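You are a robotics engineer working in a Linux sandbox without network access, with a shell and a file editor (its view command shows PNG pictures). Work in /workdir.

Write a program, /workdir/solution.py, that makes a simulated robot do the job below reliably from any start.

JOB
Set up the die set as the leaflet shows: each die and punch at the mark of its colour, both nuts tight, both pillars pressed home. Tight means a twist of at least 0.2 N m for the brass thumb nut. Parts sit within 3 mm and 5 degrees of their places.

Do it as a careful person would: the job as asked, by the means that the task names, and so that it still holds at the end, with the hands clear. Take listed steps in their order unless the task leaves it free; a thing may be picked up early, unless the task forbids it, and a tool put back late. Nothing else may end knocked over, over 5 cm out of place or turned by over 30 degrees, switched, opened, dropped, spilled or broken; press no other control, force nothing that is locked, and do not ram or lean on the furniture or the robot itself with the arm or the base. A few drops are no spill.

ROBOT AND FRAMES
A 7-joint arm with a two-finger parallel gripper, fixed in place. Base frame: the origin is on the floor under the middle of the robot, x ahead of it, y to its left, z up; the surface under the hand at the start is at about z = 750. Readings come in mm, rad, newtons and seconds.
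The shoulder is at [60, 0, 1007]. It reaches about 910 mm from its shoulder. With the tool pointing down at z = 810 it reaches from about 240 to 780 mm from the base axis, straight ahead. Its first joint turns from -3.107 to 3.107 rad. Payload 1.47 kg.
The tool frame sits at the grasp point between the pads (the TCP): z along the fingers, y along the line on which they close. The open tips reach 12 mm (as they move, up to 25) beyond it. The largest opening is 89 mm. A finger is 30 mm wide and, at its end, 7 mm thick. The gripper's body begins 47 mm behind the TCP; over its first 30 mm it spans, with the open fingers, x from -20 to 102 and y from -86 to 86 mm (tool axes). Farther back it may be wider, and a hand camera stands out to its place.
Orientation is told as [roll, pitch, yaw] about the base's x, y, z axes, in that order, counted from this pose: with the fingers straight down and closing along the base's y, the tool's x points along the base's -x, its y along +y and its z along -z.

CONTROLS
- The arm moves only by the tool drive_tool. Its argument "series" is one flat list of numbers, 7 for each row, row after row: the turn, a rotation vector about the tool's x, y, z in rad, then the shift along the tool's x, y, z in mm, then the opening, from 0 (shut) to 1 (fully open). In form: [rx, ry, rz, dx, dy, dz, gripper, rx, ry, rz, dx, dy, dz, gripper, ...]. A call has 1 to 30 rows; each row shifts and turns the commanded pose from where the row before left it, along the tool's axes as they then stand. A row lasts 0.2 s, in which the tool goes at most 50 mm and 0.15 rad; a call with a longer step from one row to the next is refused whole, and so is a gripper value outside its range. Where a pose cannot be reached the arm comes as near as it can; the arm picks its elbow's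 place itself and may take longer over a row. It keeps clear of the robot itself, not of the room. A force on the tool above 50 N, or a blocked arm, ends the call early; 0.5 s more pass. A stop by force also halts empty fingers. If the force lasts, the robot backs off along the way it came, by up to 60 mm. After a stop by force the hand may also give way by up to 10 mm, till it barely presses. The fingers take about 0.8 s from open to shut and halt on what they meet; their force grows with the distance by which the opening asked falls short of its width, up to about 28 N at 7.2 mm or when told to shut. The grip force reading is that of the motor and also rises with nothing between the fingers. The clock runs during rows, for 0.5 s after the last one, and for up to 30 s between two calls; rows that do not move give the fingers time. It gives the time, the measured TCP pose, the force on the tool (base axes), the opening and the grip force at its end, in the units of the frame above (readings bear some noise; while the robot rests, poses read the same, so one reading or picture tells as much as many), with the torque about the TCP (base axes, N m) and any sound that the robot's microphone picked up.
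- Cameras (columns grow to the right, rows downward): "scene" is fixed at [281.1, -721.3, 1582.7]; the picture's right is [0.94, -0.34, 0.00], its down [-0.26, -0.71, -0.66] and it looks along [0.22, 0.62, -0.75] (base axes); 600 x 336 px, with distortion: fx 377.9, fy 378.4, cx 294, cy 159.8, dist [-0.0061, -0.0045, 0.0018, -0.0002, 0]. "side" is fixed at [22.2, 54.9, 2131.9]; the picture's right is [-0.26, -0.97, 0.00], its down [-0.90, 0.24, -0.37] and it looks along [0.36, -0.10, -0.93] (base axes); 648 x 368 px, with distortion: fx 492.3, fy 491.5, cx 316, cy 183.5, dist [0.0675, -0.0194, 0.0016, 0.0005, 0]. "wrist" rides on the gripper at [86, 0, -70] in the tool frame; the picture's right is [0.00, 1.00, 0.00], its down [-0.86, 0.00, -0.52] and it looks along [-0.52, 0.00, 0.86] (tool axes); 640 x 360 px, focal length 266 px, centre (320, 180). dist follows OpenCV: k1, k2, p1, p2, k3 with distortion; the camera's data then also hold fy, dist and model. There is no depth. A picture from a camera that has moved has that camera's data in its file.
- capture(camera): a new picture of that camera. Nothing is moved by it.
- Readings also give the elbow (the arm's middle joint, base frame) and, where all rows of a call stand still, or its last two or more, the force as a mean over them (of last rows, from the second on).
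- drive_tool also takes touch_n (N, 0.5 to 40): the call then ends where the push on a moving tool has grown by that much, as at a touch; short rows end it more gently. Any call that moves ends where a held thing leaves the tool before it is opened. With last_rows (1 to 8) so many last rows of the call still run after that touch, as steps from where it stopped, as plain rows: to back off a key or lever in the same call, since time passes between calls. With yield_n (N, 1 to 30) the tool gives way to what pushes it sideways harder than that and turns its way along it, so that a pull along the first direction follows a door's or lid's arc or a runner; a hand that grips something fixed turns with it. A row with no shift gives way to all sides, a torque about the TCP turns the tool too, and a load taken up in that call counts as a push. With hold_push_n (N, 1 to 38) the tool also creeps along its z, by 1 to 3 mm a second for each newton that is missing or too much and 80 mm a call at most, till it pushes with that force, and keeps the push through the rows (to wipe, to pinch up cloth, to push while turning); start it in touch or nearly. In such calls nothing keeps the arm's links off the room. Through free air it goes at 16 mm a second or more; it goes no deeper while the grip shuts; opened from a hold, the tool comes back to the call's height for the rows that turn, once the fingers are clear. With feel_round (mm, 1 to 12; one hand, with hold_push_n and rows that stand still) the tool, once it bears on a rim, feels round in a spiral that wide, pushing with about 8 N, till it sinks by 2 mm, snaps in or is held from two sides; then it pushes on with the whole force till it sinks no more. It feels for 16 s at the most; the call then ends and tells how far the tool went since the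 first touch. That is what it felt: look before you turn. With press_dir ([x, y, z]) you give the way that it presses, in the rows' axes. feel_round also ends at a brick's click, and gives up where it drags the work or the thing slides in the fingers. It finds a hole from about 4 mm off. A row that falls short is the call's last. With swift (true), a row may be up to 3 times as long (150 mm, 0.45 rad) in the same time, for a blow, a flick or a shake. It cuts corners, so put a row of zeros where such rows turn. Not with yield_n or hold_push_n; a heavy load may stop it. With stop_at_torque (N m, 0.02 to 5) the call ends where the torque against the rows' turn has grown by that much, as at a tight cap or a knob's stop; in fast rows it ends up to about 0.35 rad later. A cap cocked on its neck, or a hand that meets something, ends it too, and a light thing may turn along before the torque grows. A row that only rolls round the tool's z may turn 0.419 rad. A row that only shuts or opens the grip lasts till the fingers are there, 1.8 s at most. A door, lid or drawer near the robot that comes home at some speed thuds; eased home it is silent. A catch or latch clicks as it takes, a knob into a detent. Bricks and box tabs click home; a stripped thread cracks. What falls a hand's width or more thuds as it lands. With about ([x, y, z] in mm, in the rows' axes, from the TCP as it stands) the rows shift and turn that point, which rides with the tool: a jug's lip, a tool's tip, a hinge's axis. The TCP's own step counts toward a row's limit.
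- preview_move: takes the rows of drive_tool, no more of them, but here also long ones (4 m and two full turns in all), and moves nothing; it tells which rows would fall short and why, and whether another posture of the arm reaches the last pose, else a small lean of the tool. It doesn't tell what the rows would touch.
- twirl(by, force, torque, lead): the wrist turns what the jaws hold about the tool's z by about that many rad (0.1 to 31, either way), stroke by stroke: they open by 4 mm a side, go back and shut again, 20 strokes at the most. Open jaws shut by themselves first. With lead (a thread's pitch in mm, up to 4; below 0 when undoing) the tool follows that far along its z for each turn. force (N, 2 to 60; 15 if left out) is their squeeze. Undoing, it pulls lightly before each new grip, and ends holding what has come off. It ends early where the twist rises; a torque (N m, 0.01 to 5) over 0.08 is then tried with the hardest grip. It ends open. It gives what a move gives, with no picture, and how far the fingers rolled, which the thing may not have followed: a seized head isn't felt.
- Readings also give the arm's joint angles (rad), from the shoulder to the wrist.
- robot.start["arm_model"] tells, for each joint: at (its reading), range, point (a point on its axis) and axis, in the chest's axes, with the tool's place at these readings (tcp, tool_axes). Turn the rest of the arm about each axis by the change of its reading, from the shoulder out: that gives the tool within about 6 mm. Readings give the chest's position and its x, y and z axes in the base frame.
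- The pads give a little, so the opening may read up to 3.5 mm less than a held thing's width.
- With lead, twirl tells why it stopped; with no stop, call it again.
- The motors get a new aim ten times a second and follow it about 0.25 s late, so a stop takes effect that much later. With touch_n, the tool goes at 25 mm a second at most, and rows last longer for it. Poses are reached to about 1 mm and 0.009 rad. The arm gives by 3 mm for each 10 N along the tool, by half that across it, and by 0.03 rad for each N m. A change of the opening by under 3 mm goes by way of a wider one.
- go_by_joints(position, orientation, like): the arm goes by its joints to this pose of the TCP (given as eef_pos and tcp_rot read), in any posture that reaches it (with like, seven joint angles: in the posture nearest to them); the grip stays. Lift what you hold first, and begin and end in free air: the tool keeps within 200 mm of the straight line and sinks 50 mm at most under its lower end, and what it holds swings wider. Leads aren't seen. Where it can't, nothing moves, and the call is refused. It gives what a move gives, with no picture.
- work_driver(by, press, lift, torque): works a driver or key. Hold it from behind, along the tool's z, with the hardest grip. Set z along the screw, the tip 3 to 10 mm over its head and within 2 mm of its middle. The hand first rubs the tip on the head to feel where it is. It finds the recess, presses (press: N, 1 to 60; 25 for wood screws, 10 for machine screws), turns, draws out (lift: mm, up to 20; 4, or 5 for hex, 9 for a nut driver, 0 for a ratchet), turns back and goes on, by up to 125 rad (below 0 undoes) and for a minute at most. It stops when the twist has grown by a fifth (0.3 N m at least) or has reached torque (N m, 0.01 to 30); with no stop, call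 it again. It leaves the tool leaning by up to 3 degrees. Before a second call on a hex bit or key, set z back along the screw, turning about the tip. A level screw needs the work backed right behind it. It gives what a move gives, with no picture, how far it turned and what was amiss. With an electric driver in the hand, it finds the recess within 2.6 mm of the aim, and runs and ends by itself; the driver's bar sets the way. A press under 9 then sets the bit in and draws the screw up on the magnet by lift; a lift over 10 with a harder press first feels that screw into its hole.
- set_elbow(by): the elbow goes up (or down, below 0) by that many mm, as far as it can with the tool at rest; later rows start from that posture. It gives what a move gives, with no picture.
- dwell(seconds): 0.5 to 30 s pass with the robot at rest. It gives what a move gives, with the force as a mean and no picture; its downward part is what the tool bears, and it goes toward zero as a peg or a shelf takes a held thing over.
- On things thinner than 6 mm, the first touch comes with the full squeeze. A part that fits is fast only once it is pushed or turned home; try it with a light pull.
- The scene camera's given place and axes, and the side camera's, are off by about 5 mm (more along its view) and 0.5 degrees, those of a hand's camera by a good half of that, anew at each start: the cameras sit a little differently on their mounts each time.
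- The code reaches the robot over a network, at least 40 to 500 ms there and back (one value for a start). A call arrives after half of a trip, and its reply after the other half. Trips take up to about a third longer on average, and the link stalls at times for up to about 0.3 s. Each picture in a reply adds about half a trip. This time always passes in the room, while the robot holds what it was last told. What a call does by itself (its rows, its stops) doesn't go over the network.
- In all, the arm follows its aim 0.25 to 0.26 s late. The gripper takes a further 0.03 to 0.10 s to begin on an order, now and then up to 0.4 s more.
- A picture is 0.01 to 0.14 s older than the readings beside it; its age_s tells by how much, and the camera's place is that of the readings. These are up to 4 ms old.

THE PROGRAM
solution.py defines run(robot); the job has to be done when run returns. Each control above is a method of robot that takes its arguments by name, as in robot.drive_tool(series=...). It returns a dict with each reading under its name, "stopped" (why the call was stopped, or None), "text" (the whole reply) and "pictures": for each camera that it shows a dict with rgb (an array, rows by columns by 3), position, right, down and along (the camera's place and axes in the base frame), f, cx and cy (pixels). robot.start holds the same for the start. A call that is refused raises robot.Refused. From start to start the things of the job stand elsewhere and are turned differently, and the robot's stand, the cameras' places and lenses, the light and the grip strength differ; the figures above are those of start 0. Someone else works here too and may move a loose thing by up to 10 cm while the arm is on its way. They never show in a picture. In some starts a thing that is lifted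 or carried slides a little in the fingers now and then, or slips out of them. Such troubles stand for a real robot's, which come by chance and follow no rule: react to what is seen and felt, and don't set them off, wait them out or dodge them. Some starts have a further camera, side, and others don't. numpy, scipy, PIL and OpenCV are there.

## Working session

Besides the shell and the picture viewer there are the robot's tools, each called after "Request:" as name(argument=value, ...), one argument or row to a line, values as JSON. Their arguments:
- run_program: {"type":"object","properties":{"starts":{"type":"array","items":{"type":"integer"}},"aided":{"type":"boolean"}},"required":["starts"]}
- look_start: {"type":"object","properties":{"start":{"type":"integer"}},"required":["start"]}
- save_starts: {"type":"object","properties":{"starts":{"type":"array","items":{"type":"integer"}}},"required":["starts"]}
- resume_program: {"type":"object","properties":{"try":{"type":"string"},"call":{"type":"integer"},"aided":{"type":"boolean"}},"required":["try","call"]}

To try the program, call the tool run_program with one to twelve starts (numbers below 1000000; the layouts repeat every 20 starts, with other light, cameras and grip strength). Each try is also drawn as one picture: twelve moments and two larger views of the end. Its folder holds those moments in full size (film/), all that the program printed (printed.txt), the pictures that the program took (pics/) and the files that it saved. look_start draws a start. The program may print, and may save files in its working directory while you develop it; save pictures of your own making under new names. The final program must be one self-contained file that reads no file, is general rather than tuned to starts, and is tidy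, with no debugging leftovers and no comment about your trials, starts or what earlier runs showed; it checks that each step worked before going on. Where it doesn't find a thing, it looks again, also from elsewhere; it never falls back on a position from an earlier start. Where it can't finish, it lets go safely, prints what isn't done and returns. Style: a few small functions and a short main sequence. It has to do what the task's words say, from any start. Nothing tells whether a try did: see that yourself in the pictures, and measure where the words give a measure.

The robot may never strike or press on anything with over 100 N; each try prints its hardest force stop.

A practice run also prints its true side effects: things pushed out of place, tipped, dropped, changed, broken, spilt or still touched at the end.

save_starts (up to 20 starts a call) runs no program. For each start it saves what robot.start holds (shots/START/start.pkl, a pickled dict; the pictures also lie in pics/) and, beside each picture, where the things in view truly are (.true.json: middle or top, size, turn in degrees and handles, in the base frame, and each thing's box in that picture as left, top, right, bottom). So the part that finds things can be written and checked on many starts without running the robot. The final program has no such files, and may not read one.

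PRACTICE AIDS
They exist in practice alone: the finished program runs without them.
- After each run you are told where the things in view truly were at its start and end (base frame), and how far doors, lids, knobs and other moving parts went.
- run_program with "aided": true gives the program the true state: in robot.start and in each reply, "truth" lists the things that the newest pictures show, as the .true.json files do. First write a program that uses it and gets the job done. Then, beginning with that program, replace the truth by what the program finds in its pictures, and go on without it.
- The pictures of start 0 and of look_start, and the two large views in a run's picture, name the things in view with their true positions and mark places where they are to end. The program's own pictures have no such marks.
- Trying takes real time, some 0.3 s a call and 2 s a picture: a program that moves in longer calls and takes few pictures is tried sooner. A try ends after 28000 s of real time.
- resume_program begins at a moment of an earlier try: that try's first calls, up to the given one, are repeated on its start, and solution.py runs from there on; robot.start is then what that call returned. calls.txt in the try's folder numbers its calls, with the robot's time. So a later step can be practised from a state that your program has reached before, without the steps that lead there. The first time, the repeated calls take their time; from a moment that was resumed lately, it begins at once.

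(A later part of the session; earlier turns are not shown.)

```bash
cd /workdir; cat dev/p1*.py dev/p2*.py
```

```text
"""Sets up the die set: dies, spacers, guide plate, nuts, pillars, sleeves, punches, striker.

Lengths are in mm. Poses are 4 x 4 matrices in the kit's frame, whose origin lies on the
table under the middle of the die base, with y along the row of pockets and z up.
"""
from contextlib import suppress
from dataclasses import dataclass
from functools import lru_cache
from itertools import product

import cv2
import numpy as np
from numpy.linalg import inv, norm
from scipy import ndimage
from scipy.optimize import linear_sum_assignment
from scipy.spatial.transform import Rotation

X, Y, Z = np.eye(3)


class Trouble(Exception):
    """A step did not work out; it may be tried again."""


# ---------------------------------------------------------------- geometry

def unit(v):
    return v / np.maximum(norm(v, axis=-1, keepdims=True), 1e-9)


def dot(a, b):
    return (a * b).sum(-1)


def ramp(value, easy, limit):
    """A cost: 0 up to the easy value, 1 at the limit, infinite beyond it."""
    return np.where(value > limit, np.inf, np.maximum(value - easy, 0) / (limit - easy))


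def shift(*v):
    T = np.eye(4)
    T[:3, 3] = v
    return T


def turn(rotvec):
    T = np.eye(4)
    T[:3, :3] = cv2.Rodrigues(np.asarray(rotvec, float))[0]
    return T


def rotvec(T):
    return Rotation.from_matrix(T[:3, :3]).as_rotvec()


def apply(T, points):
    return points @ np.swapaxes(T[..., :3, :3], -1, -2) + T[..., None, :3, 3]


def heading(angle):
    return np.array([np.cos(angle), np.sin(angle), 0.0])


def swing(a, b):
    """The shortest turn that takes direction a to direction b."""
    axis = np.cross(a, b)
    return turn((unit(axis) if norm(axis) > 1e-9 else X) * np.arctan2(norm(axis), a @ b))


def hand_down(yaw):
    return turn(Z * yaw) @ turn(Y * np.pi)


def drawn_back(tool, distance):
    """The tool's pose moved up, in the plane of its pads."""
    return shift(*distance * unit(Z - tool[2, 1] * tool[:3, 1])) @ tool


def glide(A, B, step, twist=0.12):
    """Poses from A to B. The yaw goes by way of 180 degrees, the middle of the wrist's range."""
    def numbers(T):
        lean = swing(-Z, T[:3, 2])
        y = (lean.T @ T)[:3, 1]
        ahead = np.arctan2(T[1, 3], T[0, 3])
        return np.r_[T[:3, 3], rotvec(lean), (np.arctan2(-y[0], y[1]) - ahead) % (2 * np.pi) + ahead]
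    a, b = numbers(A), numbers(B)
    count = int(max(norm((b - a)[:3]) / step, (norm((b - a)[3:6]) + abs(b - a)[6]) / twist)) + 1
    return [shift(*v[:3]) @ turn(v[3:6]) @ hand_down(v[6]) for v in np.linspace(a, b, count + 1)[1:]]


# ---------------------------------------------------------------- the arm

FULL_GAP = 88.8
SHOULDER = np.array([60, 0, 1007])


class Arm:
    """Moves the tool to poses given in the kit's frame, and keeps the newest readings."""

    def __init__(self, robot):
        self.robot = robot
        self.kit, self.mount = shift(620, 0, 750), np.eye(4)
        self.read(robot.start)
        self.aim, self.opening = self.measured, self.gap

    def read(self, reply):
        roll, pitch, yaw = reply["tcp_rot"]
        self.measured = shift(*reply["eef_pos"]) @ turn(Z * yaw) @ turn(Y * pitch) @ turn(X * roll) @ hand_down(0)
        self.gap, self.force, self.joints = reply["finger_gap"], reply["ft_force"], list(reply["joint angles"])
        self.reply = reply  # dev
        return reply

    def call(self, control, **arguments):
        try:
            return self.read(getattr(self.robot, control)(**{k: v for k, v in arguments.items() if v is not None}))
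        except self.robot.Refused as refusal:
            raise Trouble(refusal) from None

    @property
    def pose(self):
        return inv(self.kit) @ self.measured

    @property
    def wanted(self):
        return inv(self.kit) @ self.aim

    def above(self, T):
        return self.pose[2, 3] - T[2, 3]

    def strain(self, T):
        """How awkward tool poses are for the arm with its elbow up; infinite if out of reach."""
        T = self.kit @ T
        z = T[..., :3, 2]
        behind = T[..., :3, 3] - 247 * z - SHOULDER
        forearm, bend = behind * (1, 1, 0), 1
        for _ in range(3):
            offset = unit(forearm - dot(forearm, z)[..., None] * z)
            wrist = behind - 76 * offset
            far, out = norm(wrist, axis=-1, keepdims=True), unit(wrist)
            down = unit(out * out[..., 2:] - Z)
            droop = np.arccos(np.clip((far ** 2 + 351 ** 2 - 298 ** 2) / (2 * far * 351), -1, 1)) + 0.22
            forearm = (np.cos(droop) + 0.3) * out + np.sin(droop) * down
            bend = np.minimum(bend, dot(np.cos(droop) * down - np.sin(droop) * out, z))
        return (ramp(far[..., 0], 610, 642) + ramp(-far[..., 0], -300, -225) + ramp(-bend, -0.55, -0.15)
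                + ramp(-dot(T[..., :3, 0], offset), 0.4, 0.87))

    def go_by_joints(self, aim, like):
        angles = Rotation.from_matrix((aim @ hand_down(0))[:3, :3]).as_euler("xyz")
        self.call("go_by_joints", position=aim[:3, 3].tolist(), orientation=angles.tolist(), like=like)
        self.aim = aim

    def home(self):
        """Goes up, and from there to the middle of every joint's range."""
        with suppress(Trouble):
            self.move(shift(0, 0, max(0, 260 - self.wanted[2, 3])) @ self.wanted)
        if self.pose[2, 3] < 170:
            raise Trouble("the arm can't rise")
        self.go_by_joints(shift(480, 0, 1050) @ hand_down(np.pi), [0, 0, 0, 1.6, 0, 1.6, 0])

    def true_up(self, tolerance=0):
        """Rows are relative, so their small errors add up; this commands the pose afresh."""
        if norm((self.aim - self.measured)[:3, 3]) >= tolerance:
            with suppress(Trouble):
                self.go_by_joints(self.aim, self.joints)

    def relax(self):
        """Aims at where the tool is, so that it pushes on nothing."""
        self.aim = self.measured
        self.true_up()

    def raise_elbow(self):
        if abs(self.joints[2]) > 0.35:
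            self.call("set_elbow", by=300)

    def flipped(self):
        """Whether shoulder or wrist has gone over backwards, from where its joints soon reach their limits."""
        return any(self.joints[bend] < 0 and abs(self.joints[roll]) > 1.3 for bend, roll in ((1, 2), (5, 4)))

    def unwind(self):
        """Rolls the hand back to the middle of the wrist's range."""
        self.drive([turn(-self.joints[6] / 10 * Z)] * 10)
        self.relax()

    def drive(self, steps, **options):
        rows = [[*rotvec(S), *S[:3, 3], min(1, self.opening / FULL_GAP)] for S in steps]
        return self.call("drive_tool", series=np.ravel(rows).tolist(), **options)

    def move(self, *goals, step=40, rest=1, touch=None):
        """Goes through the goals and comes to rest; False if the call was stopped on the way."""
        path = [self.aim]
        for goal in goals:
            path += glide(path[-1], self.kit @ goal, step)
        for first in range(0, len(path) - 1, 30 - rest):
            leg = path[first:first + 31 - rest]
            stopped = self.drive([inv(A) @ B for A, B in zip(leg, leg[1:])] + [np.eye(4)] * rest, touch_n=touch)["stopped"]
            if stopped and "row's line" in stopped:
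                line = [T for A, B in zip(leg, leg[1:]) for T in glide(A, B, 0.3)]
                self.aim = min(line, key=lambda T: norm((T - self.measured)[:3, 3]))
            elif stopped or norm((leg[-1] - self.measured)[:3, 3]) > 9 + norm(self.force):
                self.relax()
                raise Trouble(stopped or "the arm fell short")
            else:
                self.aim = leg[-1]
            if stopped:
                return False
        return True

    def rise(self, distance, step=8):
        """Goes up, in the plane of the pads."""
        return self.move(drawn_back(self.wanted, distance), step=step)

    def grip(self, opening):
        self.opening = opening
        self.drive([np.eye(4)] * 2)

    def holds(self, width):
        return self.opening == 0 and -max(4.5, width / 6) < self.gap - width < 2.5

    def caught(self):
        """Whether the held thing resists being moved to either side, as in a hole."""
        here, pushes = self.wanted, []
        for aside in (3, -3, 0):
            self.move(here @ shift(0, aside, 0), step=1.5, rest=3)
            pushes.append(self.force @ self.measured[:3, 1])
        log("   caught", np.array(pushes))  # dev
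        return pushes[1] - pushes[0] > 4

    def press(self, *forces, feel=None, stroke=0 * X):
        """Pushes down with each force in turn, feeling round or stroking if asked, and relaxes; gives what is told."""
        axes = self.pose[:3, :3]
        steps, down = [shift(*stroke @ axes / 10)] * 10, (-Z @ axes).tolist()
        told = [self.drive(steps, hold_push_n=force, feel_round=feel, press_dir=down)["text"] for force in forces]
        self.relax()
        return " ".join(told)


# ---------------------------------------------------------------- shapes

HUES = {"red": 2, "orange": 21, "yellow": 43, "green": 127, "blue": 217}
COLOURS = ["red", "yellow", "green", "blue"]
BOARD, BASE_TOP = 12, 36
PILLAR_LENGTH = 110.5
THREAD = 7.5  # how far above its seat a nut takes to the thread
POCKETS, STUDS, PILLAR_HOLES = (54, 18, -18, -54), (88, -88), (122, -122)
RACK_HOLES = [(35, y) for y in (200, 255, 310, 365)]
PILLAR_SEATS = np.array([(35, -245, 12), (35, -315, 12), (0, 122, 20), (0, -122, 20)])  # in the stand, in the base

# What is built onto the kit's board, as boxes: x from, x to, y from, y to, top.
FIXTURES = ([(-194, 94, -397, 397, BOARD), (-48, 48, -140, 140, BASE_TOP),
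             (18, 52, 184, 381, 36), (18, 52, -332, -228, 28), (-130, 75, 443, 600, 8)]
            + [(-57, 57, y - 18, y + 18, 21) for y in (-131, 131)]
            + [(-61, -49, y - 6, y + 6, 21) for _, y in RACK_HOLES]
            + [(-4, 4, y - 4, y + 4, 81) for y in STUDS]
            + [(-160, -116, y - 5, y + 5, 20) for y in (-350, -214, -78, 78)])


class Shape:
    """A rigid thing: drums round its z axis, maybe a slab, and samples of its edges.

    An edge's look says what lies inside it: the thing's "colour", "bare" of that colour, "dark",
    or metal of any shade ("steel", "brass").
    """

    def __init__(self, drums=(), circles=(), slab=None, rectangles=(), lying_tilt=0.0, reversible=False):
        self.drums, self.slab, self.lying_tilt, self.reversible = drums, slab, lying_tilt, reversible
        samples = []

        def ring(radius, centre, face, mode, look, count=24):
            for out in map(heading, (np.arange(count) + 0.5) * 2 * np.pi / count):
                samples.append((centre + radius * out, out, face * Z, mode, look))

        def frame(half_x, half_y, centre, face, mode, look):
            for side, (out, reach, half) in product((1, -1), ((X, half_x, half_y), (Y, half_y, half_x))):
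                for along in np.linspace(2 - half, half - 2, int(half / 4) + 4):
                    samples.append((centre + side * reach * out + along * np.cross(Z, out), side * out, face * Z, mode, look))
        for radius, low, high, look in drums:
            ring(radius - 0.25, (low + 0.25) * Z, -1, "rim", look)
            ring(radius - 0.25, (high - 0.25) * Z, 1, "rim", look)
            for z in np.arange(low + 2, high - 1, 3):
                ring(radius, z * Z, 0, "side", look, 36)
        for radius, y, z, look in circles:
            ring(radius, y * Y + z * Z, 1 if z else -1, "flat", look, 16)
        for x, y, z, half_x, half_y, look in rectangles:
            frame(half_x, half_y, (x, y, z), 1, "flat", look)
        for z, face in ((0, -1), (12, 1)) if slab else ():
            frame(*slab[:2], z * Z, face, "rim", "steel")
        self.points, self.outs, self.faces, modes, self.looks = map(np.array, zip(*samples))
        self.rim, self.side = modes == "rim", modes == "side"
        self.tangents = np.where(self.side[:, None], Z, np.cross(Z, self.outs))
        self.radius, self.neck, self.height = drums[-1][:3] if drums else (0, 0, 12)
        self.head = (self.neck + self.height) / 2
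        self.tipped = [turn(X * side * (np.pi / 2 - lying_tilt)) @ shift(0, 0, -self.height / 2) for side in (1, -1)]
        self.long, self.clearance = bool(slab) or self.height > 60, max(30, self.height - 35)
        self.width = 2 * (slab[0] if slab else self.radius)

    def lowest(self, T):
        return apply(T, self.points)[:, 2].min() - 0.25


SHAPES = {
    "die": Shape([(12, 0, 19.7, "steel"), (12.4, 19.7, 30, "colour")], [(8, 0, 30, "bare")]),
    "punch": Shape([(3.3, 0, 6.5, "steel"), (6, 6.5, 39, "steel"), (11.7, 39, 52.4, "colour")], lying_tilt=0.19),
    "sleeve": Shape([(10.8, 0, 24, "colour")], [(6.5, 0, z, "dark") for z in (0, 24)], reversible=True),
    "spacer": Shape([(10, 0, 18, "dark")], [(4.9, 0, z, "dark") for z in (0, 18)], reversible=True),
    "nut": Shape([(7, 0, 4.7, "brass"), (12.7, 4.7, 14, "colour")], [(3.9, 0, z, "dark") for z in (0, 14)]),
    "pillar": Shape([(7, 0, 16, "steel"), (10, 16, 20, "steel"), (4.7, 109, PILLAR_LENGTH, "steel"), (7, 20, 104, "steel")],
                    [(4.4, 0, PILLAR_LENGTH, "steel")], lying_tilt=-0.035),
    "guide plate": Shape([], [(5.3, y, 12, "dark") for y in STUDS] + [(7, y, 12, "steel") for y in POCKETS],
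                         (24, 106, 16), [(0, 0, 12, 24, 106, "steel")]),
    "striker plate": Shape([(12.5, 12, 42, "steel")], [(8.5, y, 12, "dark") for y in PILLAR_HOLES],
                           (22, 140, 12), [(0, 0, 12, 22, 140, "steel")]),
    "leaflet": Shape([], [], (210, 150, 12), [(0, 0, 12, 210, 150, "steel"), (130, -100, 12, 69, 11.3, "dark")]),
}


def apart(shape, A, B):
    """How far two poses of a part differ, at the worse end of its slab or head."""
    ends = np.outer((1, -1), shape.slab[1] * Y) if shape.slab else np.outer((shape.neck, shape.height), Z)
    a, b = apply(A, ends), apply(B, ends)
    return min(norm(a - c, axis=1).max() for c in [b] + [b[::-1]] * bool(shape.slab or shape.reversible))


@dataclass(eq=False)
class Part:
    kind: str
    colour: str
    goal: np.ndarray
    pose: np.ndarray = None
    done: bool = False
    stops: int = 0
    troubles: int = 0

    @property
    def shape(self):
        return SHAPES[self.kind]

    @property
    def head(self):
        """The middle of the piece by which the part is found and gripped."""
        return self.pose[:3, 3] + self.shape.head * self.pose[:3, 2]

    def __str__(self):
        return f"{self.colour} {self.kind}" if self.kind in ("die", "punch") else self.kind


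def leaflet(colours):
    """The leaflet's steps, each a list of parts with their places."""
    steps = [("die", colours, POCKETS, 18), ("spacer", ["dark"] * 2, STUDS, 36), ("guide plate", ["dark"], [0], 54),
             ("nut", ["yellow"] * 2, STUDS, 66), ("pillar", ["dark"] * 2, PILLAR_HOLES, 20),
             ("sleeve", ["orange"] * 4, POCKETS, 66), ("punch", colours, POCKETS, 51), ("striker plate", ["dark"], [0], 104)]
    return [[Part(kind, colour, shift(0, y, z)) for colour, y in zip(tints, ys)] for kind, tints, ys, z in steps]


def box(xs, ys, zs):
    return np.array(list(product(xs, ys, zs)), float)


def tip_reach(gap):
    return np.interp(gap, [31, 45, 67, 89], [25.1, 23.6, 19.7, 12.4])


CIRCLE = np.array([heading(a) for a in np.arange(20) * np.pi / 10])


class Relief:
    """How high things stand, on a grid of 1 mm."""
    ORIGIN = np.array([520, 700])

    def __init__(self, parts=()):
        self.top = np.zeros((900, 1400), np.float32)
        for x0, x1, y0, y1, top in FIXTURES:
            self.add(box((x0, x1), (y0, y1), [top]))
        for part in parts:
            shape = part.shape
            for radius, low, high, _ in shape.drums:
                self.add(apply(part.pose, np.vstack([radius * CIRCLE + z * Z for z in (low, high)])))
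            if shape.slab:
                half_x, half_y, thick = shape.slab
                cuts = np.linspace(-half_y, half_y, 2 + int(20 * abs(part.pose[2, 1])))
                for ys in zip(cuts, cuts[1:]):
                    self.add(apply(part.pose, box((-half_x, half_x), ys, (0, thick))))

    def add(self, points):
        outline = cv2.convexHull(np.round(points[:, 1::-1] + self.ORIGIN[::-1]).astype(np.int32))
        layer = cv2.fillConvexPoly(np.zeros_like(self.top), outline, float(points[:, 2].max()))
        np.maximum(self.top, layer, out=self.top)

    def cells(self, points):
        index = np.clip(np.round(points[..., :2] + self.ORIGIN), 0, np.array(self.top.shape) - 1).astype(int)
        return index[..., 0], index[..., 1]

    def under(self, points):
        return self.top[self.cells(points)]

    def free(self, points):
        return points[..., 2] > cv2.dilate(self.top, np.ones((7, 7)))[self.cells(points)]


GROUND = Relief()
```

```bash
cd /workdir; cat dev/p3*.py dev/p4*.py
```

```text
# ---------------------------------------------------------------- seeing

CAMERA = shift(86.2, 0, -69.6) @ turn(-0.5434 * Y) @ turn(np.pi / 2 * Z)
STROKES = [np.uint8((abs(cells @ across) < 0.55) & (norm(cells, axis=2) < 25))
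           for cells in [box(range(-25, 26), range(-25, 26), [0]).reshape(51, 51, 3)] for across in CIRCLE[:10]]


class View:
    """A picture of the hand camera, with one layer for each look."""

    def __init__(self, arm, picture):
        self.arm, self.layers = arm, self.split(np.asarray(picture["rgb"], np.float32))
        self.rgb = picture["rgb"]  # dev
        self.focal, self.centre = picture["f"], np.array([picture["cx"], picture["cy"]]) - 0.5
        self.given = np.eye(4)
        self.given[:3, :3] = Rotation.from_matrix(np.transpose([picture[k] for k in ("right", "down", "along")])).as_matrix()
        self.given[:3, 3] = arm.measured[:3, 3] - self.given[:3, :3] @ inv(CAMERA)[:3, 3]
        self.clear = self.beside_fingers(arm.gap)

    def beside_fingers(self, gap):
        clear = np.zeros_like(self.layers["dark"])
        clear[2:-2, 2:-2] = 1
        for side, (near, far, thick) in product((1, -1), ((-0.7, 19, 9), (18, 41, 14), (39, 55, 21), (52, 66, 45))):
            corners = box((-15.7, 15.7), side * (gap / 2 + np.array([-0.7, thick])), tip_reach(gap) - np.array([near, far]))
            pixels = self.pixels(apply(inv(CAMERA @ self.arm.mount), corners))
            cv2.fillConvexPoly(clear, cv2.convexHull(pixels.round().astype(np.int32)), 0)
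        return clear

    @staticmethod
    def split(rgb):
        grey = rgb.mean(2)
        plain = (np.ptp(rgb, axis=2) < 0.3 * grey) & (grey > 40) & (grey < 135)
        if plain.sum() > 5000:
            rgb = rgb / np.median(rgb[plain] / grey[plain, None], 0)
        hue = cv2.cvtColor(cv2.GaussianBlur(rgb, (0, 0), 0.6), cv2.COLOR_RGB2HSV)[..., 0]
        chroma = np.maximum(np.ptp(rgb, axis=2) - 0.17 * rgb.min(2) - 4, 0)
        layers = {"dark": 100 * np.log(280 / (cv2.GaussianBlur(grey, (0, 0), 0.5) + 25)), "light": rgb.max(2)}
        for name, middle in HUES.items():
            width, gain = (12, 1) if middle < 90 else (35, 1.6)
            layers[name] = gain * chroma * np.clip((width - abs((hue - middle + 180) % 360 - 180)) / 3, 0, 1)
        layers = {name: cv2.convertScaleAbs(layer) for name, layer in layers.items()}
        smooth = cv2.medianBlur(layers["dark"], 3)
        for name, layer, part in (("blot", smooth, np.s_[:]), ("glint", 255 - smooth, np.s_[13:-13, 13:-13])):
            layers[name] = layer - np.max([cv2.morphologyEx(layer, cv2.MORPH_OPEN, line[part]) for line in STROKES], 0)
        return layers

    @property
    def pose(self):
        return inv(self.arm.kit) @ self.given @ self.arm.mount

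    def pixels(self, local):
        return local[..., :2] / np.maximum(local[..., 2:], 1) * self.focal + self.centre

    def project(self, points):
        local = apply(inv(self.pose), points.reshape(-1, 3))
        return self.pixels(local).astype(np.float32).reshape(*points.shape[:-1], 2)

    def sees(self, point, colour):
        """Whether a thing there is in the picture and, if it may be brass, not white with glare."""
        ring = self.project(point + 10 * CIRCLE)
        glare = colour == "yellow" and np.mean(sample(self.layers["dark"], ring) < 12) > 0.25
        return sample(self.clear, ring).mean() > 0.7 and not glare

    def mask(self, colour, pixels):
        """How surely these pixels show the colour, from 0 to 1."""
        full = {"dark": 35, "glint": 20}.get(colour) or 0.3 * sample(self.layers["light"], pixels) + 8
        return np.minimum(sample(self.layers["blot" if colour == "dark" else colour], pixels) / full, 1)


def sample(layer, pixels):
    values = cv2.remap(layer, pixels.reshape(len(pixels), -1, 2), None, cv2.INTER_LINEAR)
    return values.reshape(pixels.shape[:-1]).astype(np.float32)


def outline(shape, T, view):
    """The edge samples that the view can see: their places, the ways across them, their looks."""
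    eye = apply(inv(T), view.pose[:3, 3])[0]
    sight = unit(eye - shape.points)
    wall, face = (shape.outs * sight).sum(1), (shape.faces * sight).sum(1)
    shown = np.flatnonzero(np.where(shape.side, abs(wall) < 0.087 * norm(sight[:, :2], axis=1),
                                    np.where(shape.rim, (wall > 0) != (face > 0), face > 0.35)))
    points, sight = shape.points[shown], sight[shown]
    across = unit(np.cross(sight, shape.tangents[shown]))
    across *= np.sign((across * (shape.outs + shape.faces * shape.rim[:, None])[shown]).sum(1))[:, None]
    rays = points[:, None] + sight[:, None] * np.array([2, 4, 7, 11, 16, 22, 29, 38])[:, None]
    world = apply(T, rays)
    hidden = world[..., 2] < GROUND.under(world) - 3
    for radius, low, high, _ in shape.drums:
        hidden |= (norm(rays[..., :2], axis=2) < radius - 0.6) & (abs(rays[..., 2] - (low + high) / 2) < (high - low) / 2 - 0.6)
    points, across = apply(T, points), across @ T[:3, :3].T
    ends = view.project(points[:, None] + across[:, None] * np.array([-1.5, 1.5])[:, None])
    keep = ~hidden.any(1) & (sample(view.clear, ends).min(1) > 0)
    return points[keep], across[keep], shape.looks[shown][keep]


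def find_edges(shape, colour, T, view, span):
    """For each visible sample: how far across it the picture's edge lies, how plain that is (0 to 1), its weight."""
    points, across, looks = outline(shape, T, view)
    offsets, plain = np.zeros((2, len(points)))
    steps = np.linspace(-span, span, 31)
    pixel = norm(points - view.pose[:3, 3], axis=1)[:, None] / view.focal
    for look in set(looks):
        which = np.flatnonzero(looks == look)
        inner, outer = (view.project(points[which, None] + across[which, None] * (steps + side * pixel[which])[..., None])
                        for side in ((1.2, -1.2) if look == "bare" else (-1.2, 1.2)))
        name = {"colour": colour, "bare": colour, "steel": "dark", "brass": "dark"}.get(look, look)
        inside = sample(view.layers[name], inner)
        drop = (inside - sample(view.layers[name], outer)) * sample(view.clear, inner) * sample(view.clear, outer)
        drop = abs(drop) if look in ("steel", "brass") else np.maximum(drop, 0)
        best = np.argmax(drop * np.exp(-(steps / span) ** 2), 1)
        rows = np.arange(len(which))
        peak = drop[rows, best]
        near = np.maximum(drop - 0.7 * peak[:, None], 1e-9) * (abs(steps - steps[best, None]) < 2 * pixel[which])
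        offsets[which] = near @ steps / near.sum(1)
        plain[which] = np.minimum(peak / (16 if name == "dark" else 0.3 * inside[rows, best] + 8), 1)
    return points, across, offsets, plain, np.where(np.isin(looks, ("steel", "brass")) & (colour != "dark"), 0.3, 1)


# The ways in which a fit may move, one to a row: so far along, and about, x, y and z.
FREE = np.diag([20.0, 20, 20, 1, 1, 1])
UNTILTED, LEVEL = FREE[[0, 1, 2, 5]], FREE[[0, 1, 5]]


def solve(rows, offsets, weights, play, span):
    """The small motion, within the given play, that explains the offsets."""
    rows, amounts = rows @ play.T, np.zeros(len(play))
    for scale in (1, 0.5, 0.25):
        weighted = rows.T * weights / (1 + ((offsets - rows @ amounts) / (scale * span)) ** 2) ** 2
        amounts = np.linalg.solve(weighted @ rows + span ** 2 * np.eye(len(play)), weighted @ offsets)
    return amounts @ play


def fit(shape, colour, T, views, play=FREE, spans=(7, 5, 4, 3, 2, 2)):
    """Moves pose T till the shape's edges lie on the pictures'; gives it with the share that do."""
    for span in spans:
        found = [find_edges(shape, colour, T, view, span) for view in views]
        if sum(len(edges[0]) for edges in found) < 12:
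            return T, 0.0
        points, across, offsets, plain, weights = map(np.concatenate, zip(*found))
        middle = points.mean(0)
        rows = np.hstack([across, np.cross(points - middle, across)])
        motion = solve(rows, offsets, plain * weights, play, span)
        T = shift(*middle + motion[:3]) @ turn(motion[3:]) @ shift(*-middle) @ T
    return T, np.average(plain * np.exp(-(offsets - rows @ motion) ** 2), weights=weights)


def find_marks(view):
    """The kit's pose in the present frame, and the marks' colours in the order of POCKETS."""
    grid = np.stack(np.meshgrid(np.arange(-300, 300), np.arange(-450, 450), [0], indexing="ij"), -1)[:, :, 0]
    grid = grid + view.pose[:3, 3] * (1, 1, 0) + BASE_TOP * Z
    spots = []
    for colour in COLOURS:
        flat = view.mask(colour, view.project(grid)) > 0.5
        _, _, stats, middles = cv2.connectedComponentsWithStats(flat.astype(np.uint8))
        spots.append([grid[0, 0, :2] + m[::-1] for s, m in zip(stats, middles) if 180 < s[4] < 560])
    for row in map(np.array, product(*spots)):
        order = np.argsort(-row[:, 1])
        along = unit(row[order[0]] - row[order[3]])
        if abs(row[order] - row.mean(0) - np.outer(POCKETS, along)).max() < 3:
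            kit = shift(*row.mean(0), 0) @ turn(Z * np.arctan2(-along[0], along[1])) @ shift(38, 0, 0)
            return kit, [COLOURS[i] for i in order]
    return None, None


def base_shape(colours):
    return Shape([], [(13.5, y, BASE_TOP, "dark") for y in POCKETS] + [(8, y, BASE_TOP, "dark") for y in PILLAR_HOLES], None,
                 [(0, 0, BASE_TOP, 48, 140, "steel")] + [(-38, y, BASE_TOP, 7, 12, c) for y, c in zip(POCKETS, colours)])


def calibrate(arm, base, views):
    """Fits the kit's frame and the camera's mount together; gives the share of edges that fit."""
    play = np.diag([20, 20, 20, 0, 0, 1, 8, 8, 8, 0.03, 0.03, 0.03])
    for span in (7, 5, 3, 2, 1.5, 1.5):
        found = [find_edges(base, None, np.eye(4), view, span) for view in views]
        rows = []
        for view, (points, across, *_) in zip(views, found):
            R, eye = view.pose[:3, :3], view.pose[:3, 3]
            rows.append(np.hstack([across, np.cross(points, across), -across @ R, -np.cross(points - eye, across) @ R]))
        rows, (_, _, offsets, plain, _) = np.vstack(rows), map(np.concatenate, zip(*found))
        motion = solve(rows, offsets, plain, play, span)
        arm.kit = arm.kit @ shift(*motion[:3]) @ turn(motion[3:6])
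        arm.mount = arm.mount @ shift(*motion[6:9]) @ turn(motion[9:])
    return float(np.mean(plain * np.exp(-(offsets - rows @ motion) ** 2)))


# ---------------------------------------------------------------- finding the parts

def table_grid(step, heights):
    return np.stack(np.meshgrid(np.arange(-430, 200, step), np.arange(-480, 600, step), heights, indexing="ij"), -1)


def blend(views, grid, reading, doubt=0.1):
    """The mean over the views of a reading at the grid's points, with the nearer views counting more."""
    total, weight = 0, doubt
    for view in views:
        pixels = view.project(grid)
        trust = sample(view.clear, pixels) * np.minimum(330 / norm(grid - view.pose[:3, 3], axis=-1), 1) ** 6
        total, weight = total + trust * reading(view, pixels), weight + trust
    return total / weight


def peaks(values, grid):
    """The grid's points where the values are highest, no two above or next to one another."""
    spots = []
    while len(spots) < 14 and values.max() > 0.03:
        spots.append(grid[np.unravel_index(values.argmax(), values.shape)])
        values[norm(grid[:, :, 0, :2] - spots[-1][:2], axis=2) < 22] = 0
    return spots


def find_lumps(views, colour, relief):
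    """The places at which the views agree on a lump of this colour above the relief, plainest first."""
    grid = table_grid(4, np.arange(2, 100, 4))
    mask = blend(views, grid, lambda view, pixels: view.mask(colour, pixels))
    return peaks(ndimage.gaussian_filter(mask ** 3 * relief.free(grid), (1.8, 1.8, 1.2), mode="constant"), grid)


def find_posts(views, relief):
    """The places on the relief over which the views agree on the bright top of a standing pillar."""
    feet = table_grid(2, [-3.0, 0.0])
    feet[..., 2] += relief.under(feet)
    mask = blend(views, feet + PILLAR_LENGTH * Z, lambda view, pixels: view.mask("glint", pixels), doubt=2)
    return peaks(ndimage.gaussian_filter(mask, (1, 1, 0)), feet)


def find_bars(views, half_x, half_y, relief):
    """Poses of level rectangles of this size, above the relief, whose sides the views show as edges that run no farther."""
    heights, found = (10, 21, 32, 45), []
    grid = table_grid(2, heights)

    def slopes(view, pixels):
        flat = sample(view.layers["dark"], pixels)
        slope = sum(way * np.gradient(flat, axis=axis) for axis, way in enumerate((1, 1j)))
        return slope ** 2 / (abs(slope) ** 2 + 36)
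    edges = blend(views, grid, slopes) * relief.free(grid)
    ticks, side = np.arange(-640, 640, 2), np.pad(np.full((1, half_y), 1 / half_y), ((0, 0), (15, 15)), constant_values=-0.02)
    square = box(ticks, ticks, [0]).reshape(len(ticks), -1, 3)
    for angle in np.radians(np.arange(0, 180, 2)):
        turned = apply(turn(Z * angle), square)
        cells = np.float32((turned - grid[0, 0, 0])[..., 1::-1] / 2)
        for level, height in enumerate(heights):
            aligned = sample(np.float32((edges[..., level] * np.exp(-2j * angle)).real), cells)
            sides = cv2.dilate(cv2.filter2D(aligned, -1, side), np.ones((3, 1)))
            ends = cv2.dilate(cv2.blur(-aligned, (1, half_x)), np.ones((1, 7)))
            score = (np.minimum(np.roll(sides, half_x // 2, 0), np.roll(sides, -half_x // 2, 0))
                     + 0.2 * (np.roll(ends, half_y // 2, 1) + np.roll(ends, -half_y // 2, 1)))
            for _ in range(3):
                i, j = np.unravel_index(score.argmax(), score.shape)
                found.append((score[i, j], shift(*turned[i, j, :2], height) @ turn(Z * angle)))
                cv2.circle(score, (int(j), int(i)), 20, 0, -1)
    bars = []
    for _, T in sorted(found, key=lambda f: -f[0])[:300]:
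        if all(norm((T - B)[:3, 3]) > 9 or abs(T[:3, 0] @ B[:3, 1]) > 0.1 for B in bars):
            bars.append(T)
    return bars[:25]


def overlap(shape, colour, T, views):
    """How well the part's coloured silhouette and the pictures' patches of that colour cover each other."""
    both = either = 1e-9
    for view in views:
        eye, middle = apply(inv(T), view.pose[:3, 3])[0], view.project(apply(T, shape.head * Z))[0]
        scale = view.focal / norm(eye - shape.head * Z) / 2
        patches = [(radius, (low, high), look != "steel") for radius, low, high, look in shape.drums]
        patches = patches if eye[2] > shape.neck else patches[::-1]
        if eye[2] > shape.height and "bare" in shape.looks:
            patches.append((8, [shape.height], False))
        drawn = np.zeros((96, 96), np.uint8)
        for radius, ends, coloured in patches:
            rims = view.project(apply(T, np.vstack([radius * CIRCLE + z * Z for z in ends])))
            cv2.fillConvexPoly(drawn, cv2.convexHull(np.int32((rims - middle) / scale + 48.5)), int(coloured))
        pixels = np.float32((np.indices((96, 96)).T - 48) * scale + middle)
        near, mask = cv2.dilate(drawn, np.ones((17, 17))) * sample(view.clear, pixels), view.mask(colour, pixels) > 0.6
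        both, either = both + (near * (drawn & mask)).sum(), either + (near * (drawn | mask)).sum()
    return both / (either + 1)


def sheen(T, view):
    """How well a pillar shines: standing, by its top; lying, by a streak that is broken by the collar and stops at the ends."""
    if T[2, 2] > 0.9:
        return view.mask("glint", view.project(apply(T, 3 * CIRCLE + PILLAR_LENGTH * Z))).mean()
    along, across = np.arange(-26, PILLAR_LENGTH + 26, 2), unit(np.cross(T[:3, 2], view.pose[:3, 3] - T[:3, 3]))
    dark = sample(view.layers["dark"], view.project(apply(T, np.outer(along, Z))[:, None] + np.outer(range(-7, 8), across)))
    flanks = np.minimum(np.maximum.accumulate(dark, 1), np.maximum.accumulate(dark[:, ::-1], 1)[:, ::-1])
    streak = np.clip((flanks - dark).sum(1) / 60 - 0.2, 0, 1)
    collar, shaft = (abs(np.diff(dark[abs(along - z) < 8, 3:-3], axis=0)).mean() + 1 for z in (18, PILLAR_LENGTH - 18))
    return min(streak[14:-14].mean() - max(streak[:10].mean(), streak[-10:].mean()) / 2, 1.2 * (1 - shaft / collar))


def resting_poses(shape, spot):
    """The ways in which a round part rests on a level surface, with its head's middle at the spot."""
    lying = [turn(Z * a) @ turn(Y * (np.pi / 2 - shape.lying_tilt)) for a in np.arange(12 // (1 + shape.reversible)) * np.pi / 6]
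    standing = [np.eye(4)] + [turn(Y * np.pi)] * (not shape.reversible)
    return [shift(*spot) @ T @ shift(0, 0, -shape.head) for T in standing + lying]


def long_poses(shape, views, relief):
    """The poses in which the views suggest a plate or a pillar."""
    if shape.slab:
        return [T @ shift(0, 0, -12) for T in find_bars(views, *shape.slab[:2], relief)]
    standing = [shift(*foot) for foot in [*PILLAR_SEATS + 4 * Z, *find_posts(views, relief)] if relief.free(foot + 80 * Z)]
    return standing + [T @ tipped for T in find_bars(views, 4, 55, relief) for tipped in shape.tipped]


def on_foot(T, relief):
    """The fitted pose of an upright pillar, set down in the hole that it is in or on what lies under it."""
    collar, top = apply(T, np.outer((16, PILLAR_LENGTH), Z))
    for seat in PILLAR_SEATS:
        if norm((collar - seat)[:2]) < 6:
            return shift(*seat) @ swing(Z, unit(top - seat))
    return shift(*top[:2], relief.under(top + 5 * CIRCLE).max())


def unlikely(shape, T):
    """A penalty for a pose that floats in the air or is sunk into the kit."""
    points = apply(T, shape.points)
    above = points[:, 2] - GROUND.under(points)
    return 0.1 * (above.min() > 5) + 0.1 * (points[:, 2].min() < -4) + 0.5 * np.mean(above[shape.points[:, 2] > shape.neck] < -3)


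def nearest(views, point, colour):
    return sorted((v for v in views if v.sees(point, colour)), key=lambda v: norm(v.pose[:3, 3] - point))[:4]


def best_fit(shape, colour, guesses, views):
    """The best fit from these level poses, as (score, pose). Resting flat on board or table is favoured."""
    def rated(bonus, T, score):
        if not shape.long:
            score += (0.25 if colour == "dark" else 0.5) * (overlap(shape, colour, T, views) ** 2 - score)
        elif not shape.slab:
            score += 0.4 * (sum(sheen(T, view) for view in views) / max(3, len(views)) - score)
        return score + bonus - unlikely(shape, T), T
    head, found = apply(guesses[0], shape.head * Z)[0], [(0, guesses[0])]
    views = nearest(views, head, colour)
    rough = [rated(0, *fit(shape, colour, T, views, UNTILTED, (7, 5, 3))) for T in guesses if len(views) > 1]
    for _, T in sorted(rough, key=lambda f: -f[0])[:3]:
        found.append(rated(0, *fit(shape, colour, T, views, FREE, (12, 9) * bool(shape.slab) + (7, 5, 4, 3, 2, 2))))
        found.append(rated(0.02, *fit(shape, colour, T, views, UNTILTED, (3, 2, 2))))
        T = found[-1][1]
        for rise in (-shape.lowest(T), BOARD - shape.lowest(T)):
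            if abs(rise) < 4:
                found.append(rated(0.05, *fit(shape, colour, shift(0, 0, rise) @ T, views, LEVEL, (3, 2, 2))))
    return max(found, key=lambda f: f[0])


def fit_round(shape, colour, spot, views):
    """The best fit of a round part near the spot; which way it points is told only from right at its place."""
    found = []
    while len(found) < 3:
        found.append(best_fit(shape, colour, resting_poses(shape, spot), views))
        last, spot = spot, apply(found[-1][1], shape.head * Z)[0]
        if norm(spot - last) < 2:
            break
    return max(found, key=lambda f: f[0])


def best_of(shape, guesses, views):
    """The best fit of a long steel part from poses that may lie far apart."""
    return max((best_fit(shape, "dark", [T], views) for T in guesses), key=lambda f: f[0], default=(0, np.eye(4)))


def still_there(part, views):
    return fit(part.shape, part.colour, part.pose, nearest(views, part.head, part.colour), LEVEL)[1] > 0.3


def find_leaflet(views):
    """The pose of the leaflet, which leans back behind the board."""
    leaning = turn(-np.pi / 2 * Z) @ turn(1.08 * X) @ shift(0, 150, -12)
    fits = [fit(SHAPES["leaflet"], "paper", shift(*foot) @ leaning, views, LEVEL, (16, 12, 8, 5, 3))
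            for foot in box((106, 118, 130, 142), range(-90, 170, 20), [0])]
    return max(fits, key=lambda f: f[1])[0]
```

```bash
cd /workdir; cat dev/p5*.py dev/p6*.py
```

```text
# ---------------------------------------------------------------- planning

@lru_cache(64)
def hand_points(gap):
    """Points of the fingers, tips first, and of the rest of the hand, in the tool's frame."""
    def steps(a, b):
        return np.linspace(a, b, int(abs(b - a) / 12) + 2)
    fingers = [box(np.linspace(-15, 15, 7), side * (gap / 2 + np.linspace(0, thick, 3)), [tip_reach(gap) - back])
               for back in range(0, 56, 3) for side in (1, -1)
               for thick in [7.5 if back < 18 else 12.5 if back < 39 else 19]]
    knuckles = box(steps(-18, 18), steps(-gap / 2 - 40, gap / 2 + 40), (-33, -55, -75))
    camera = apply(CAMERA, box(steps(-14, 14), steps(-14, 14), (2, -12, -26)))
    rod, plug = np.linspace((40, 0, -115), (80, 0, -80), 6), box((-53, -42), steps(-22, 22), steps(-82, -132))
    barrel = [CIRCLE * ((38, 54, 0) if z > -190 else 60) + (6, 0, z) for z in steps(-85, -300)]
    return np.vstack(fingers), np.vstack([knuckles, camera, rod, plug, *barrel])


class Room:
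    """Rates tool poses by the arm's strain and by how near the hand comes to things."""

    def __init__(self, arm, parts):
        self.arm, self.relief = arm, Relief(parts)
        self.grown = {r: cv2.dilate(self.relief.top, cv2.getStructuringElement(cv2.MORPH_ELLIPSE, (2 * r + 1,) * 2))
                      for r in (1, 2, 4, 7, 14)}

    def headroom(self, points, *radii):
        """For each radius, the least height of the points over whatever stands that near them."""
        cells = self.relief.cells(points)
        return np.array([(points[..., 2] - self.grown[radius][cells]).min(-1) for radius in radii])

    def crowding(self, points, radii, easy, least):
        close, *wider = self.headroom(points, *radii)
        return ramp(-close, -easy, -least) + sum(0.7 * (room < least) for room in wider)

    def rate(self, tools, gap, cost=0.0, limit=np.inf, level=True):
        """Adds what each tool pose costs, up to the limit. Only level jaws can come down round a part."""
        fingers, body = hand_points(gap)
        terms = (lambda T: ramp(np.arccos(np.clip(-T[:, 2, 2], -1, 1)), 0.5, 1.15) + ramp(abs(T[:, 2, 1]) * level, 0, 0.33),
                 lambda T: self.crowding(apply(T, fingers[:42]), [1], 3, 1.2) + 0.03 * (1 - T[:, 0, 0]),
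                 lambda T: self.arm.strain(np.array([T, shift(0, 0, 100) @ T])).max(0),
                 lambda T: self.crowding(apply(T, fingers), (1, 2, 4, 7), 1.3, 1.2),
                 lambda T: self.crowding(apply(T, body), (7, 14), 12, 3))
        cost = cost + np.zeros(len(tools))
        for term in terms:
            live = cost < limit
            if live.any():
                cost[live] += term(tools[live])
        return cost

    def roomy_spots(self, near):
        """Two level places on the board or the table, well away from everything and not far from a point."""
        spots = box(range(-270, -90, 10), range(-300, 340, 10), [0])
        spots[:, 2] = self.relief.under(spots)
        bumps = cv2.morphologyEx(self.relief.top, cv2.MORPH_GRADIENT, np.ones((3, 3)))
        space = ndimage.distance_transform_edt((bumps == 0) & (self.relief.top <= BOARD))[self.relief.cells(spots)]
        merit = np.minimum(space, 55) - 0.03 * abs(norm(spots - near, axis=1) - 100) + 0.03 * spots[:, 0]
        first = spots[merit.argmax()]
        return [shift(*first), shift(*spots[np.argmax(merit - 20 * (norm(spots - first, axis=1) < 150))])]

    def raised(self, T, height):
        """The way up from pose T to this height; past 100 mm it draws in as far as the arm needs."""
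        rise = max(0, height - T[2, 3])
        inward = -unit((self.arm.kit @ T)[:3, 3] * (1, 1, 0))
        tops = np.array([shift(*inward * draw + rise * Z) @ T for draw in range(0, 150, 10)])
        return [shift(0, 0, min(rise, 100)) @ T, tops[np.isfinite(self.arm.strain(tops)).argmax()]]

    def route(self, A, B, points):
        """The way up from A, and down to B, that takes these points of the hand well over everything."""
        for height in range(80, 400, 15):
            up, down = self.raised(A, height), self.raised(B, height)[::-1]
            across = inv(self.arm.kit) @ glide(self.arm.kit @ up[1], self.arm.kit @ down[0], 10)
            swept = apply(np.array([up[1], *across]), points)
            if self.headroom(swept, 14).min() > 16 and swept[..., 2].min() > 80:
                break
        return up, down


@lru_cache(None)
def grasps(shape):
    """The ways to grip a shape, as (cost, the tool's pose in the shape's frame, width), best first."""
    found, tall = [], shape.height > 60
    for radius, low, high, _ in [(shape.slab[0], 0, 12, None)] if shape.slab else shape.drums:
        middles = range(low + 15, high - 15, 10) if high - low > 50 else [(low + high) / 2]
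        axis, reach = np.outer(np.arange(low + 0.25, high, 0.5), Z), tip_reach(2 * radius)
        wider = shape.points[abs(shape.points[:, 0]) > radius + 1]
        for middle, pitch, x, depth in product(middles, np.radians(range(-180, 180, 5)),
                                               range(-12, 13, 6 if tall else 3), (-2, 0, 2, 4, 6, 8, 11)):
            G = shift(0, 0, middle) @ hand_down(np.pi / 2) @ turn(Y * pitch) @ shift(-x, 0, depth - reach)
            held, in_the_way = (np.sum((abs(p[:, 0]) < 15 + margin) & (p[:, 2] < reach + margin)) / 2
                                for p, margin in ((apply(inv(G), axis), -1.3), (apply(inv(G), wider), 2.5)))
            if held >= 3.5 and not in_the_way and not (tall and apply(inv(G), shape.points)[:, 2].min() < -33):
                loose = (7 / held) ** 2 + tall * (15 / held + abs(middle - shape.height / 2) / 30)
                found.append((loose + abs(pitch) + abs(x) / 20 + depth / 50 + 2 * (radius < shape.radius), G, 2 * radius))
    for x, depth in () if shape.long else product(range(-10, 11, 5), (0, 3, 6)):
        by_the_ends = shift(0, 0, shape.height / 2) @ turn(X * np.pi / 2) @ shift(-x, 0, depth - tip_reach(shape.height))
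        found.append((5 + abs(x) / 20 - depth / 5, by_the_ends, shape.height))
    return sorted(found, key=lambda grasp: grasp[0])


@dataclass
class Plan:
    """Where the tool takes a part and where it leaves it, how it holds it, and how deep the part goes in."""
    cost: float = np.inf
    take: np.ndarray = None
    leave: np.ndarray = None
    grasp: np.ndarray = None
    width: float = 0
    depth: float = 0
    final: bool = False


def improve(best, room, part, goals, handicap):
    """The cheapest plan that leaves the part at one of these goals, if it beats the best so far."""
    shape = part.shape
    spins = np.array([turn(Z * a) for a in np.radians(range(0, 360, 180 if shape.slab else 10))])
    pose = part.pose if shape.slab else part.pose @ turn(Z * np.arctan2(part.pose[2, 1], part.pose[2, 0]))
    poses = [pose] + [pose @ shift(0, 0, shape.height) @ turn(Y * np.pi)] * shape.reversible
    asides = [0] if shape.long else [0, 2, -2] + [4, -4] * int(abs(pose[2, 2]) < 0.5)
    starts, start_costs = map(np.array, zip(*[(T @ spin @ shift(aside, 0, 0), 0.5 * abs(aside))
                                              for T, spin, aside in product(poses, spins, asides)]))
    ends, end_costs, depths = map(np.array, zip(*[
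        (shift(0, 0, drop) @ T, 0.3 * drop + depth * bool(shape.long and handicap), depth - drop)
        for goal in goals for T in goal @ spins
        for depth in -room.headroom(apply(T, shape.points), 2) for drop in np.arange(0, np.clip(depth - 6, 4, 10), 3)]))
    for cost, G, width in grasps(shape):
        if handicap + cost < best.cost:
            take = room.rate(starts @ G, width + 7, handicap + cost + start_costs, best.cost)
            if take.min() < best.cost:
                total = room.rate(ends @ G, width + 5, take.min() + end_costs, best.cost)
                end = total.argmin()
                if total[end] < best.cost:
                    best = Plan(total[end] - 0.2, starts[take.argmin()] @ G, ends[end] @ G, G, width, depths[end], not handicap)
    return best


def make_plan(room, part, aside=False):
    """A plan that seats the part or else brings it to a roomy place, upright or on its side."""
    shape, spots = part.shape, room.roomy_spots(part.head)
    racked = [shift(x, y, BOARD) for x, y in RACK_HOLES if room.headroom(np.array([[x, y, 40]]), 14) > 0]
    standing = racked if part.kind == "punch" else spots
    lying = [spot @ shift(0, 0, -shape.lowest(T)) @ T for spot in spots for T in shape.tipped]
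    seats = [] if aside else [shift(0, 0, THREAD * (part.kind == "nut")) @ part.goal]
    plan = Plan()
    for goals, handicap in ((seats, 0), (standing, 3 + 2 * part.stops), ([] if shape.slab else lying, 7 + 4 * part.stops)):
        goals = [T for T in goals if not handicap or apart(shape, T, part.pose) > 10]
        plan = improve(plan, room, part, goals, handicap) if goals else plan
    return plan if plan.width else None


def plan_roll(room, part):
    """Where the shut fingers come down on a lying part, and the stroke that rolls it out of a tight spot."""
    across = unit(np.cross(Z, part.pose[:3, 2]))
    way = min((across, -across), key=lambda way: room.grown[7][room.relief.cells(part.head + np.outer(range(8, 30), way))].sum())
    leans = [0 * X, *(0.15 * CIRCLE[::2]), *(0.3 * CIRCLE[::2])]
    tools, costs, strokes = map(np.array, zip(*[
        (shift(*part.head + ahead * way) @ turn(lean) @ hand_down(np.arctan2(way[1], way[0]) + yaw)
         @ shift(0, 0, -tip_reach(0) - part.shape.radius), 0.4 * ahead + 3 * norm(lean), 2 * (12 - ahead) * way)
        for ahead, lean, yaw in product((0, 3, 6), leans, (0, np.pi))]))
    costs = room.rate(tools, 0, costs)
    if np.isinf(costs.min()) or abs(part.pose[2, 2]) > 0.5:
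        raise Trouble("there is no room to grip it")
    return tools[costs.argmin()], strokes[costs.argmin()]


# ---------------------------------------------------------------- looking round

PLAIN, FAIR, DOUBTFUL = 0.7, 0.55, 0.45  # shares of a shape's edges that a fit must explain


class Bench:
    """The arm, the parts and what is known of where they are."""

    def __init__(self, robot):
        self.arm, self.parts, self.leaflet = Arm(robot), [], Part("leaflet", "paper", None, done=True)

    def others(self, *without):
        return [p for p in self.parts if p not in without and p.pose is not None]

    def travel(self, goal, opening, part=None, held=None, tolerance=0):
        """Takes the tool up, across and down to the goal; with a part in the fingers, more gently."""
        arm, room = self.arm, Room(self.arm, self.others(part))
        load = [apply(held, part.shape.points[::3]) + slide * Z for slide in (0, part.shape.height / 4)] if part else []
        points = np.vstack([*hand_points(round(max(arm.gap, opening))), *load])
        for again in (False, True):
            up, down = room.route(arm.wanted, goal, points)
            arm.move(*up, down[0], step=25 if part else 40)
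            arm.raise_elbow()
            if again or not arm.flipped():
                break
            log("FLIPPED", arm.joints)  # dev
            arm.home()
        arm.opening = opening
        if not arm.move(*down, goal, step=20, touch=12 if part else None):
            raise Trouble("it met something on the way down")
        arm.true_up(tolerance)

    def snap(self):
        return View(self.arm, self.arm.robot.capture(camera="wrist")["pictures"]["wrist"])

    def look(self, point, distance, outward=0.0, leftward=0.0, roll=0.0):
        """A view of the point from above, slanting as asked, or from as near there as the arm can get."""
        room = Room(self.arm, self.others())
        x, y, _ = apply(self.arm.kit, np.array(point))[0] - SHOULDER
        ahead = np.arctan2(y, x)
        upright = hand_down(np.pi + ahead + roll) @ turn(0.36 * Y) @ CAMERA
        upright[:3, 3] = 0
        choices = box(range(0, 200, 20), np.arange(-0.8, 1.3, 0.1), [0])
        slants = unit(Z + np.outer(outward - choices[:, 1], heading(ahead)) + leftward * heading(ahead + np.pi / 2))
        tools = np.array([shift(*point + (distance + back) * slant) @ swing(Z, slant) @ upright @ inv(CAMERA)
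                          for back, slant in zip(choices[:, 0], slants)])
        cost = abs(choices) @ (0.02, 5, 0) + room.rate(shift(0, 0, -25) @ tools, 10, level=False)
        if np.isinf(cost.min()):
            raise Trouble("the place is out of sight")
        self.travel(tools[cost.argmin()], 10, tolerance=3)
        return self.snap()

    def overview(self, offset=0):
        rows = ((70, 0, range(-360, 500, 160)), (-100, 0.1, range(440, -400, -200)), (-250, 0.3, range(-300, 500, 170)))
        return [self.look(np.array([x - offset / 2, y + offset, 0]), 300, slant) for x, slant, ys in rows for y in ys]

    def close_views(self, point, colour, distance=200):
        views = []
        for slant in ((0.1, 0.5), (-0.5, 0), (0.1, -0.5), (0.5, 0), (-0.4, -0.5), (-0.4, 0.5)):
            if sum(view.sees(point, colour) for view in views) < 3:
                views.append(self.look(point, distance, *slant))
        return views

    def find_kit(self):
        """Finds the base by its marks and measures it; gives the marks' colours and views of the whole table."""
        arm = self.arm
        arm.home()
        for x, y, slant in ((0, 0, 0), (0, 150, 0.2), (0, -150, 0.2), (-120, 0, 0.3), (80, 0, -0.2)):
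            view = self.look(np.array([x, y, 0]), 370, slant)
            kit, colours = find_marks(view)
            if colours:
                break
        else:
            raise Trouble("the die base is not to be seen")
        arm.kit = arm.kit @ kit
        self.parts = [Part("pillar", "dark", None, shift(*seat)) for seat in PILLAR_SEATS[:2]]
        ways = ((0.3, 0, 0), (-0.1, -0.3, -1.9), (-0.3, 0, 0), (-0.1, 0.3, 1.9))
        views = [view] + [self.look(np.array([-38, 0, BASE_TOP]), 200, *way) for way in ways] + self.overview()
        score = calibrate(arm, base_shape(colours), views)
        log("kit", arm.kit[:3, 3], rotvec(arm.kit) * 1000, colours, round(score, 2))  # dev
        if score < DOUBTFUL:
            raise Trouble("the die base could not be measured")
        return colours, views

    def survey(self):
        """Finds the kit, the leaflet and the parts; gives the leaflet's steps."""
        colours, views = self.find_kit()
        steps = leaflet(colours)
        self.leaflet.pose = find_leaflet(views)
        self.parts = [self.leaflet] + [part for step in steps for part in step]
        self.locate(views)
        return steps

    def locate_round(self, parts, views):
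        """Shares out the lumps of one colour among these parts, after a closer look at those in doubt."""
        def fits(spot, views):
            return {kind: best_fit(SHAPES[kind], colour, resting_poses(SHAPES[kind], spot), views) for kind in {p.kind for p in parts}}

        def ranked(spots):
            """Best first, without the poor ones and those that repeat a better one."""
            kept = []
            for found in sorted(spots, key=lambda found: -max(score for score, _ in found.values())):
                kind = max(found, key=lambda kind: found[kind][0])
                score, head = found[kind][0], apply(found[kind][1], SHAPES[kind].head * Z)[0]
                if score > 0.3 and all(norm(head - other) > 17 for other in known + [spot[1] for spot in kept]):
                    kept.append((score > PLAIN and sum(s > score - 0.12 for s, _ in found.values()) == 1, head, found))
            return kept
        colour, known = parts[0].colour, [p.head for p in self.others(*parts)]
        lumps = find_lumps(views, colour, Relief(self.others(*parts)))[:len(parts) + (12 if colour == "dark" else 3)]
        spots = ranked([fits(lump, views) for lump in lumps])[:len(parts) + 2]
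        log("  lumps", colour, [(h.round().tolist(), {k: round(float(s), 2) for k, (s, _) in f.items()}) for _, h, f in spots])  # dev
        checked = [found for plain, _, found in spots if plain]
        for plain, head, _ in spots:
            if not plain and sum(max(s for s, _ in found.values()) > 0.58 for *_, found in ranked(checked)) < len(parts):
                checked.append(fits(head, self.close_views(head, colour)))
                log("   close", head.round(), {k: round(float(s), 2) for k, (s, _) in checked[-1].items()})  # dev
        spots = [found for *_, found in ranked(checked)]
        scores = np.array([[found[part.kind][0] for found in spots] for part in parts])
        for i, j in zip(*linear_sum_assignment(scores, maximize=True)):
            if scores[i, j] > max(DOUBTFUL, scores[:, j].max() - 0.1):
                parts[i].pose = spots[j][parts[i].kind][1]

    def locate_long(self, part, views, guesses=()):
        """The pose of a plate or pillar: where it is guessed, else wherever it fits best."""
        shape, relief = part.shape, Relief(self.others(part))
        score, T = best_of(shape, guesses, views)
        if shape.slab or score < FAIR:
            score, T = best_of(shape, [*guesses, *long_poses(shape, views, relief)], views)
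        log("  bar", part, round(score, 2))  # dev
        if score > DOUBTFUL:
            return T if shape.slab or T[2, 2] < 0.96 else on_foot(T, relief)

    def locate(self, views):
        """Looks in these views for every part whose place is unknown."""
        lost = [part for part in self.parts if part.pose is None]
        for part in lost:
            if part.shape.long:
                part.pose = self.locate_long(part, views)
        for colour in (*HUES, "dark"):
            parts = [part for part in lost if part.colour == colour and not part.shape.long]
            if parts:
                self.locate_round(parts, views)

    def measure(self, part):
        """The part's pose as seen from close by, or None if it is not where it was."""
        views = self.close_views(part.head, part.colour)
        if part.shape.long:
            return self.locate_long(part, views, [part.pose @ swing(Z, part.pose[2, :3]), part.pose])
        score, T = fit_round(part.shape, part.colour, part.head, views)
        log("  round", part, round(score, 2))  # dev
        return T if score > DOUBTFUL else None

    def inspect(self, part):
        """Measures the part; if it is not where it was, searches round there, then everywhere."""
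        last = np.zeros(3) if part.pose is None else part.head * (1, 1, 0)
        for search in (lambda: self.close_views(last, "dark", 300), self.overview, lambda: self.overview(60), None):
            part.pose = None if part.pose is None else self.measure(part)
            if part.pose is not None:
                log_pose(self, part, "inspect")  # dev
                return
            if search:
                self.locate(search())
        raise Trouble("it is not to be found")

    def take_stock(self):
        """Finds again the loose parts that are no longer where they were, and doubts such placed ones."""
        self.arm.home()
        views = self.overview(30)
        for part in self.others(self.leaflet):
            covered = Relief(self.others(part)).under(part.head) > part.head[2]
            if not (part.done and covered) and not still_there(part, views):
                log("GONE", part)  # dev
                part.pose, part.done = part.pose if part.done else None, False
        self.locate(views)
```

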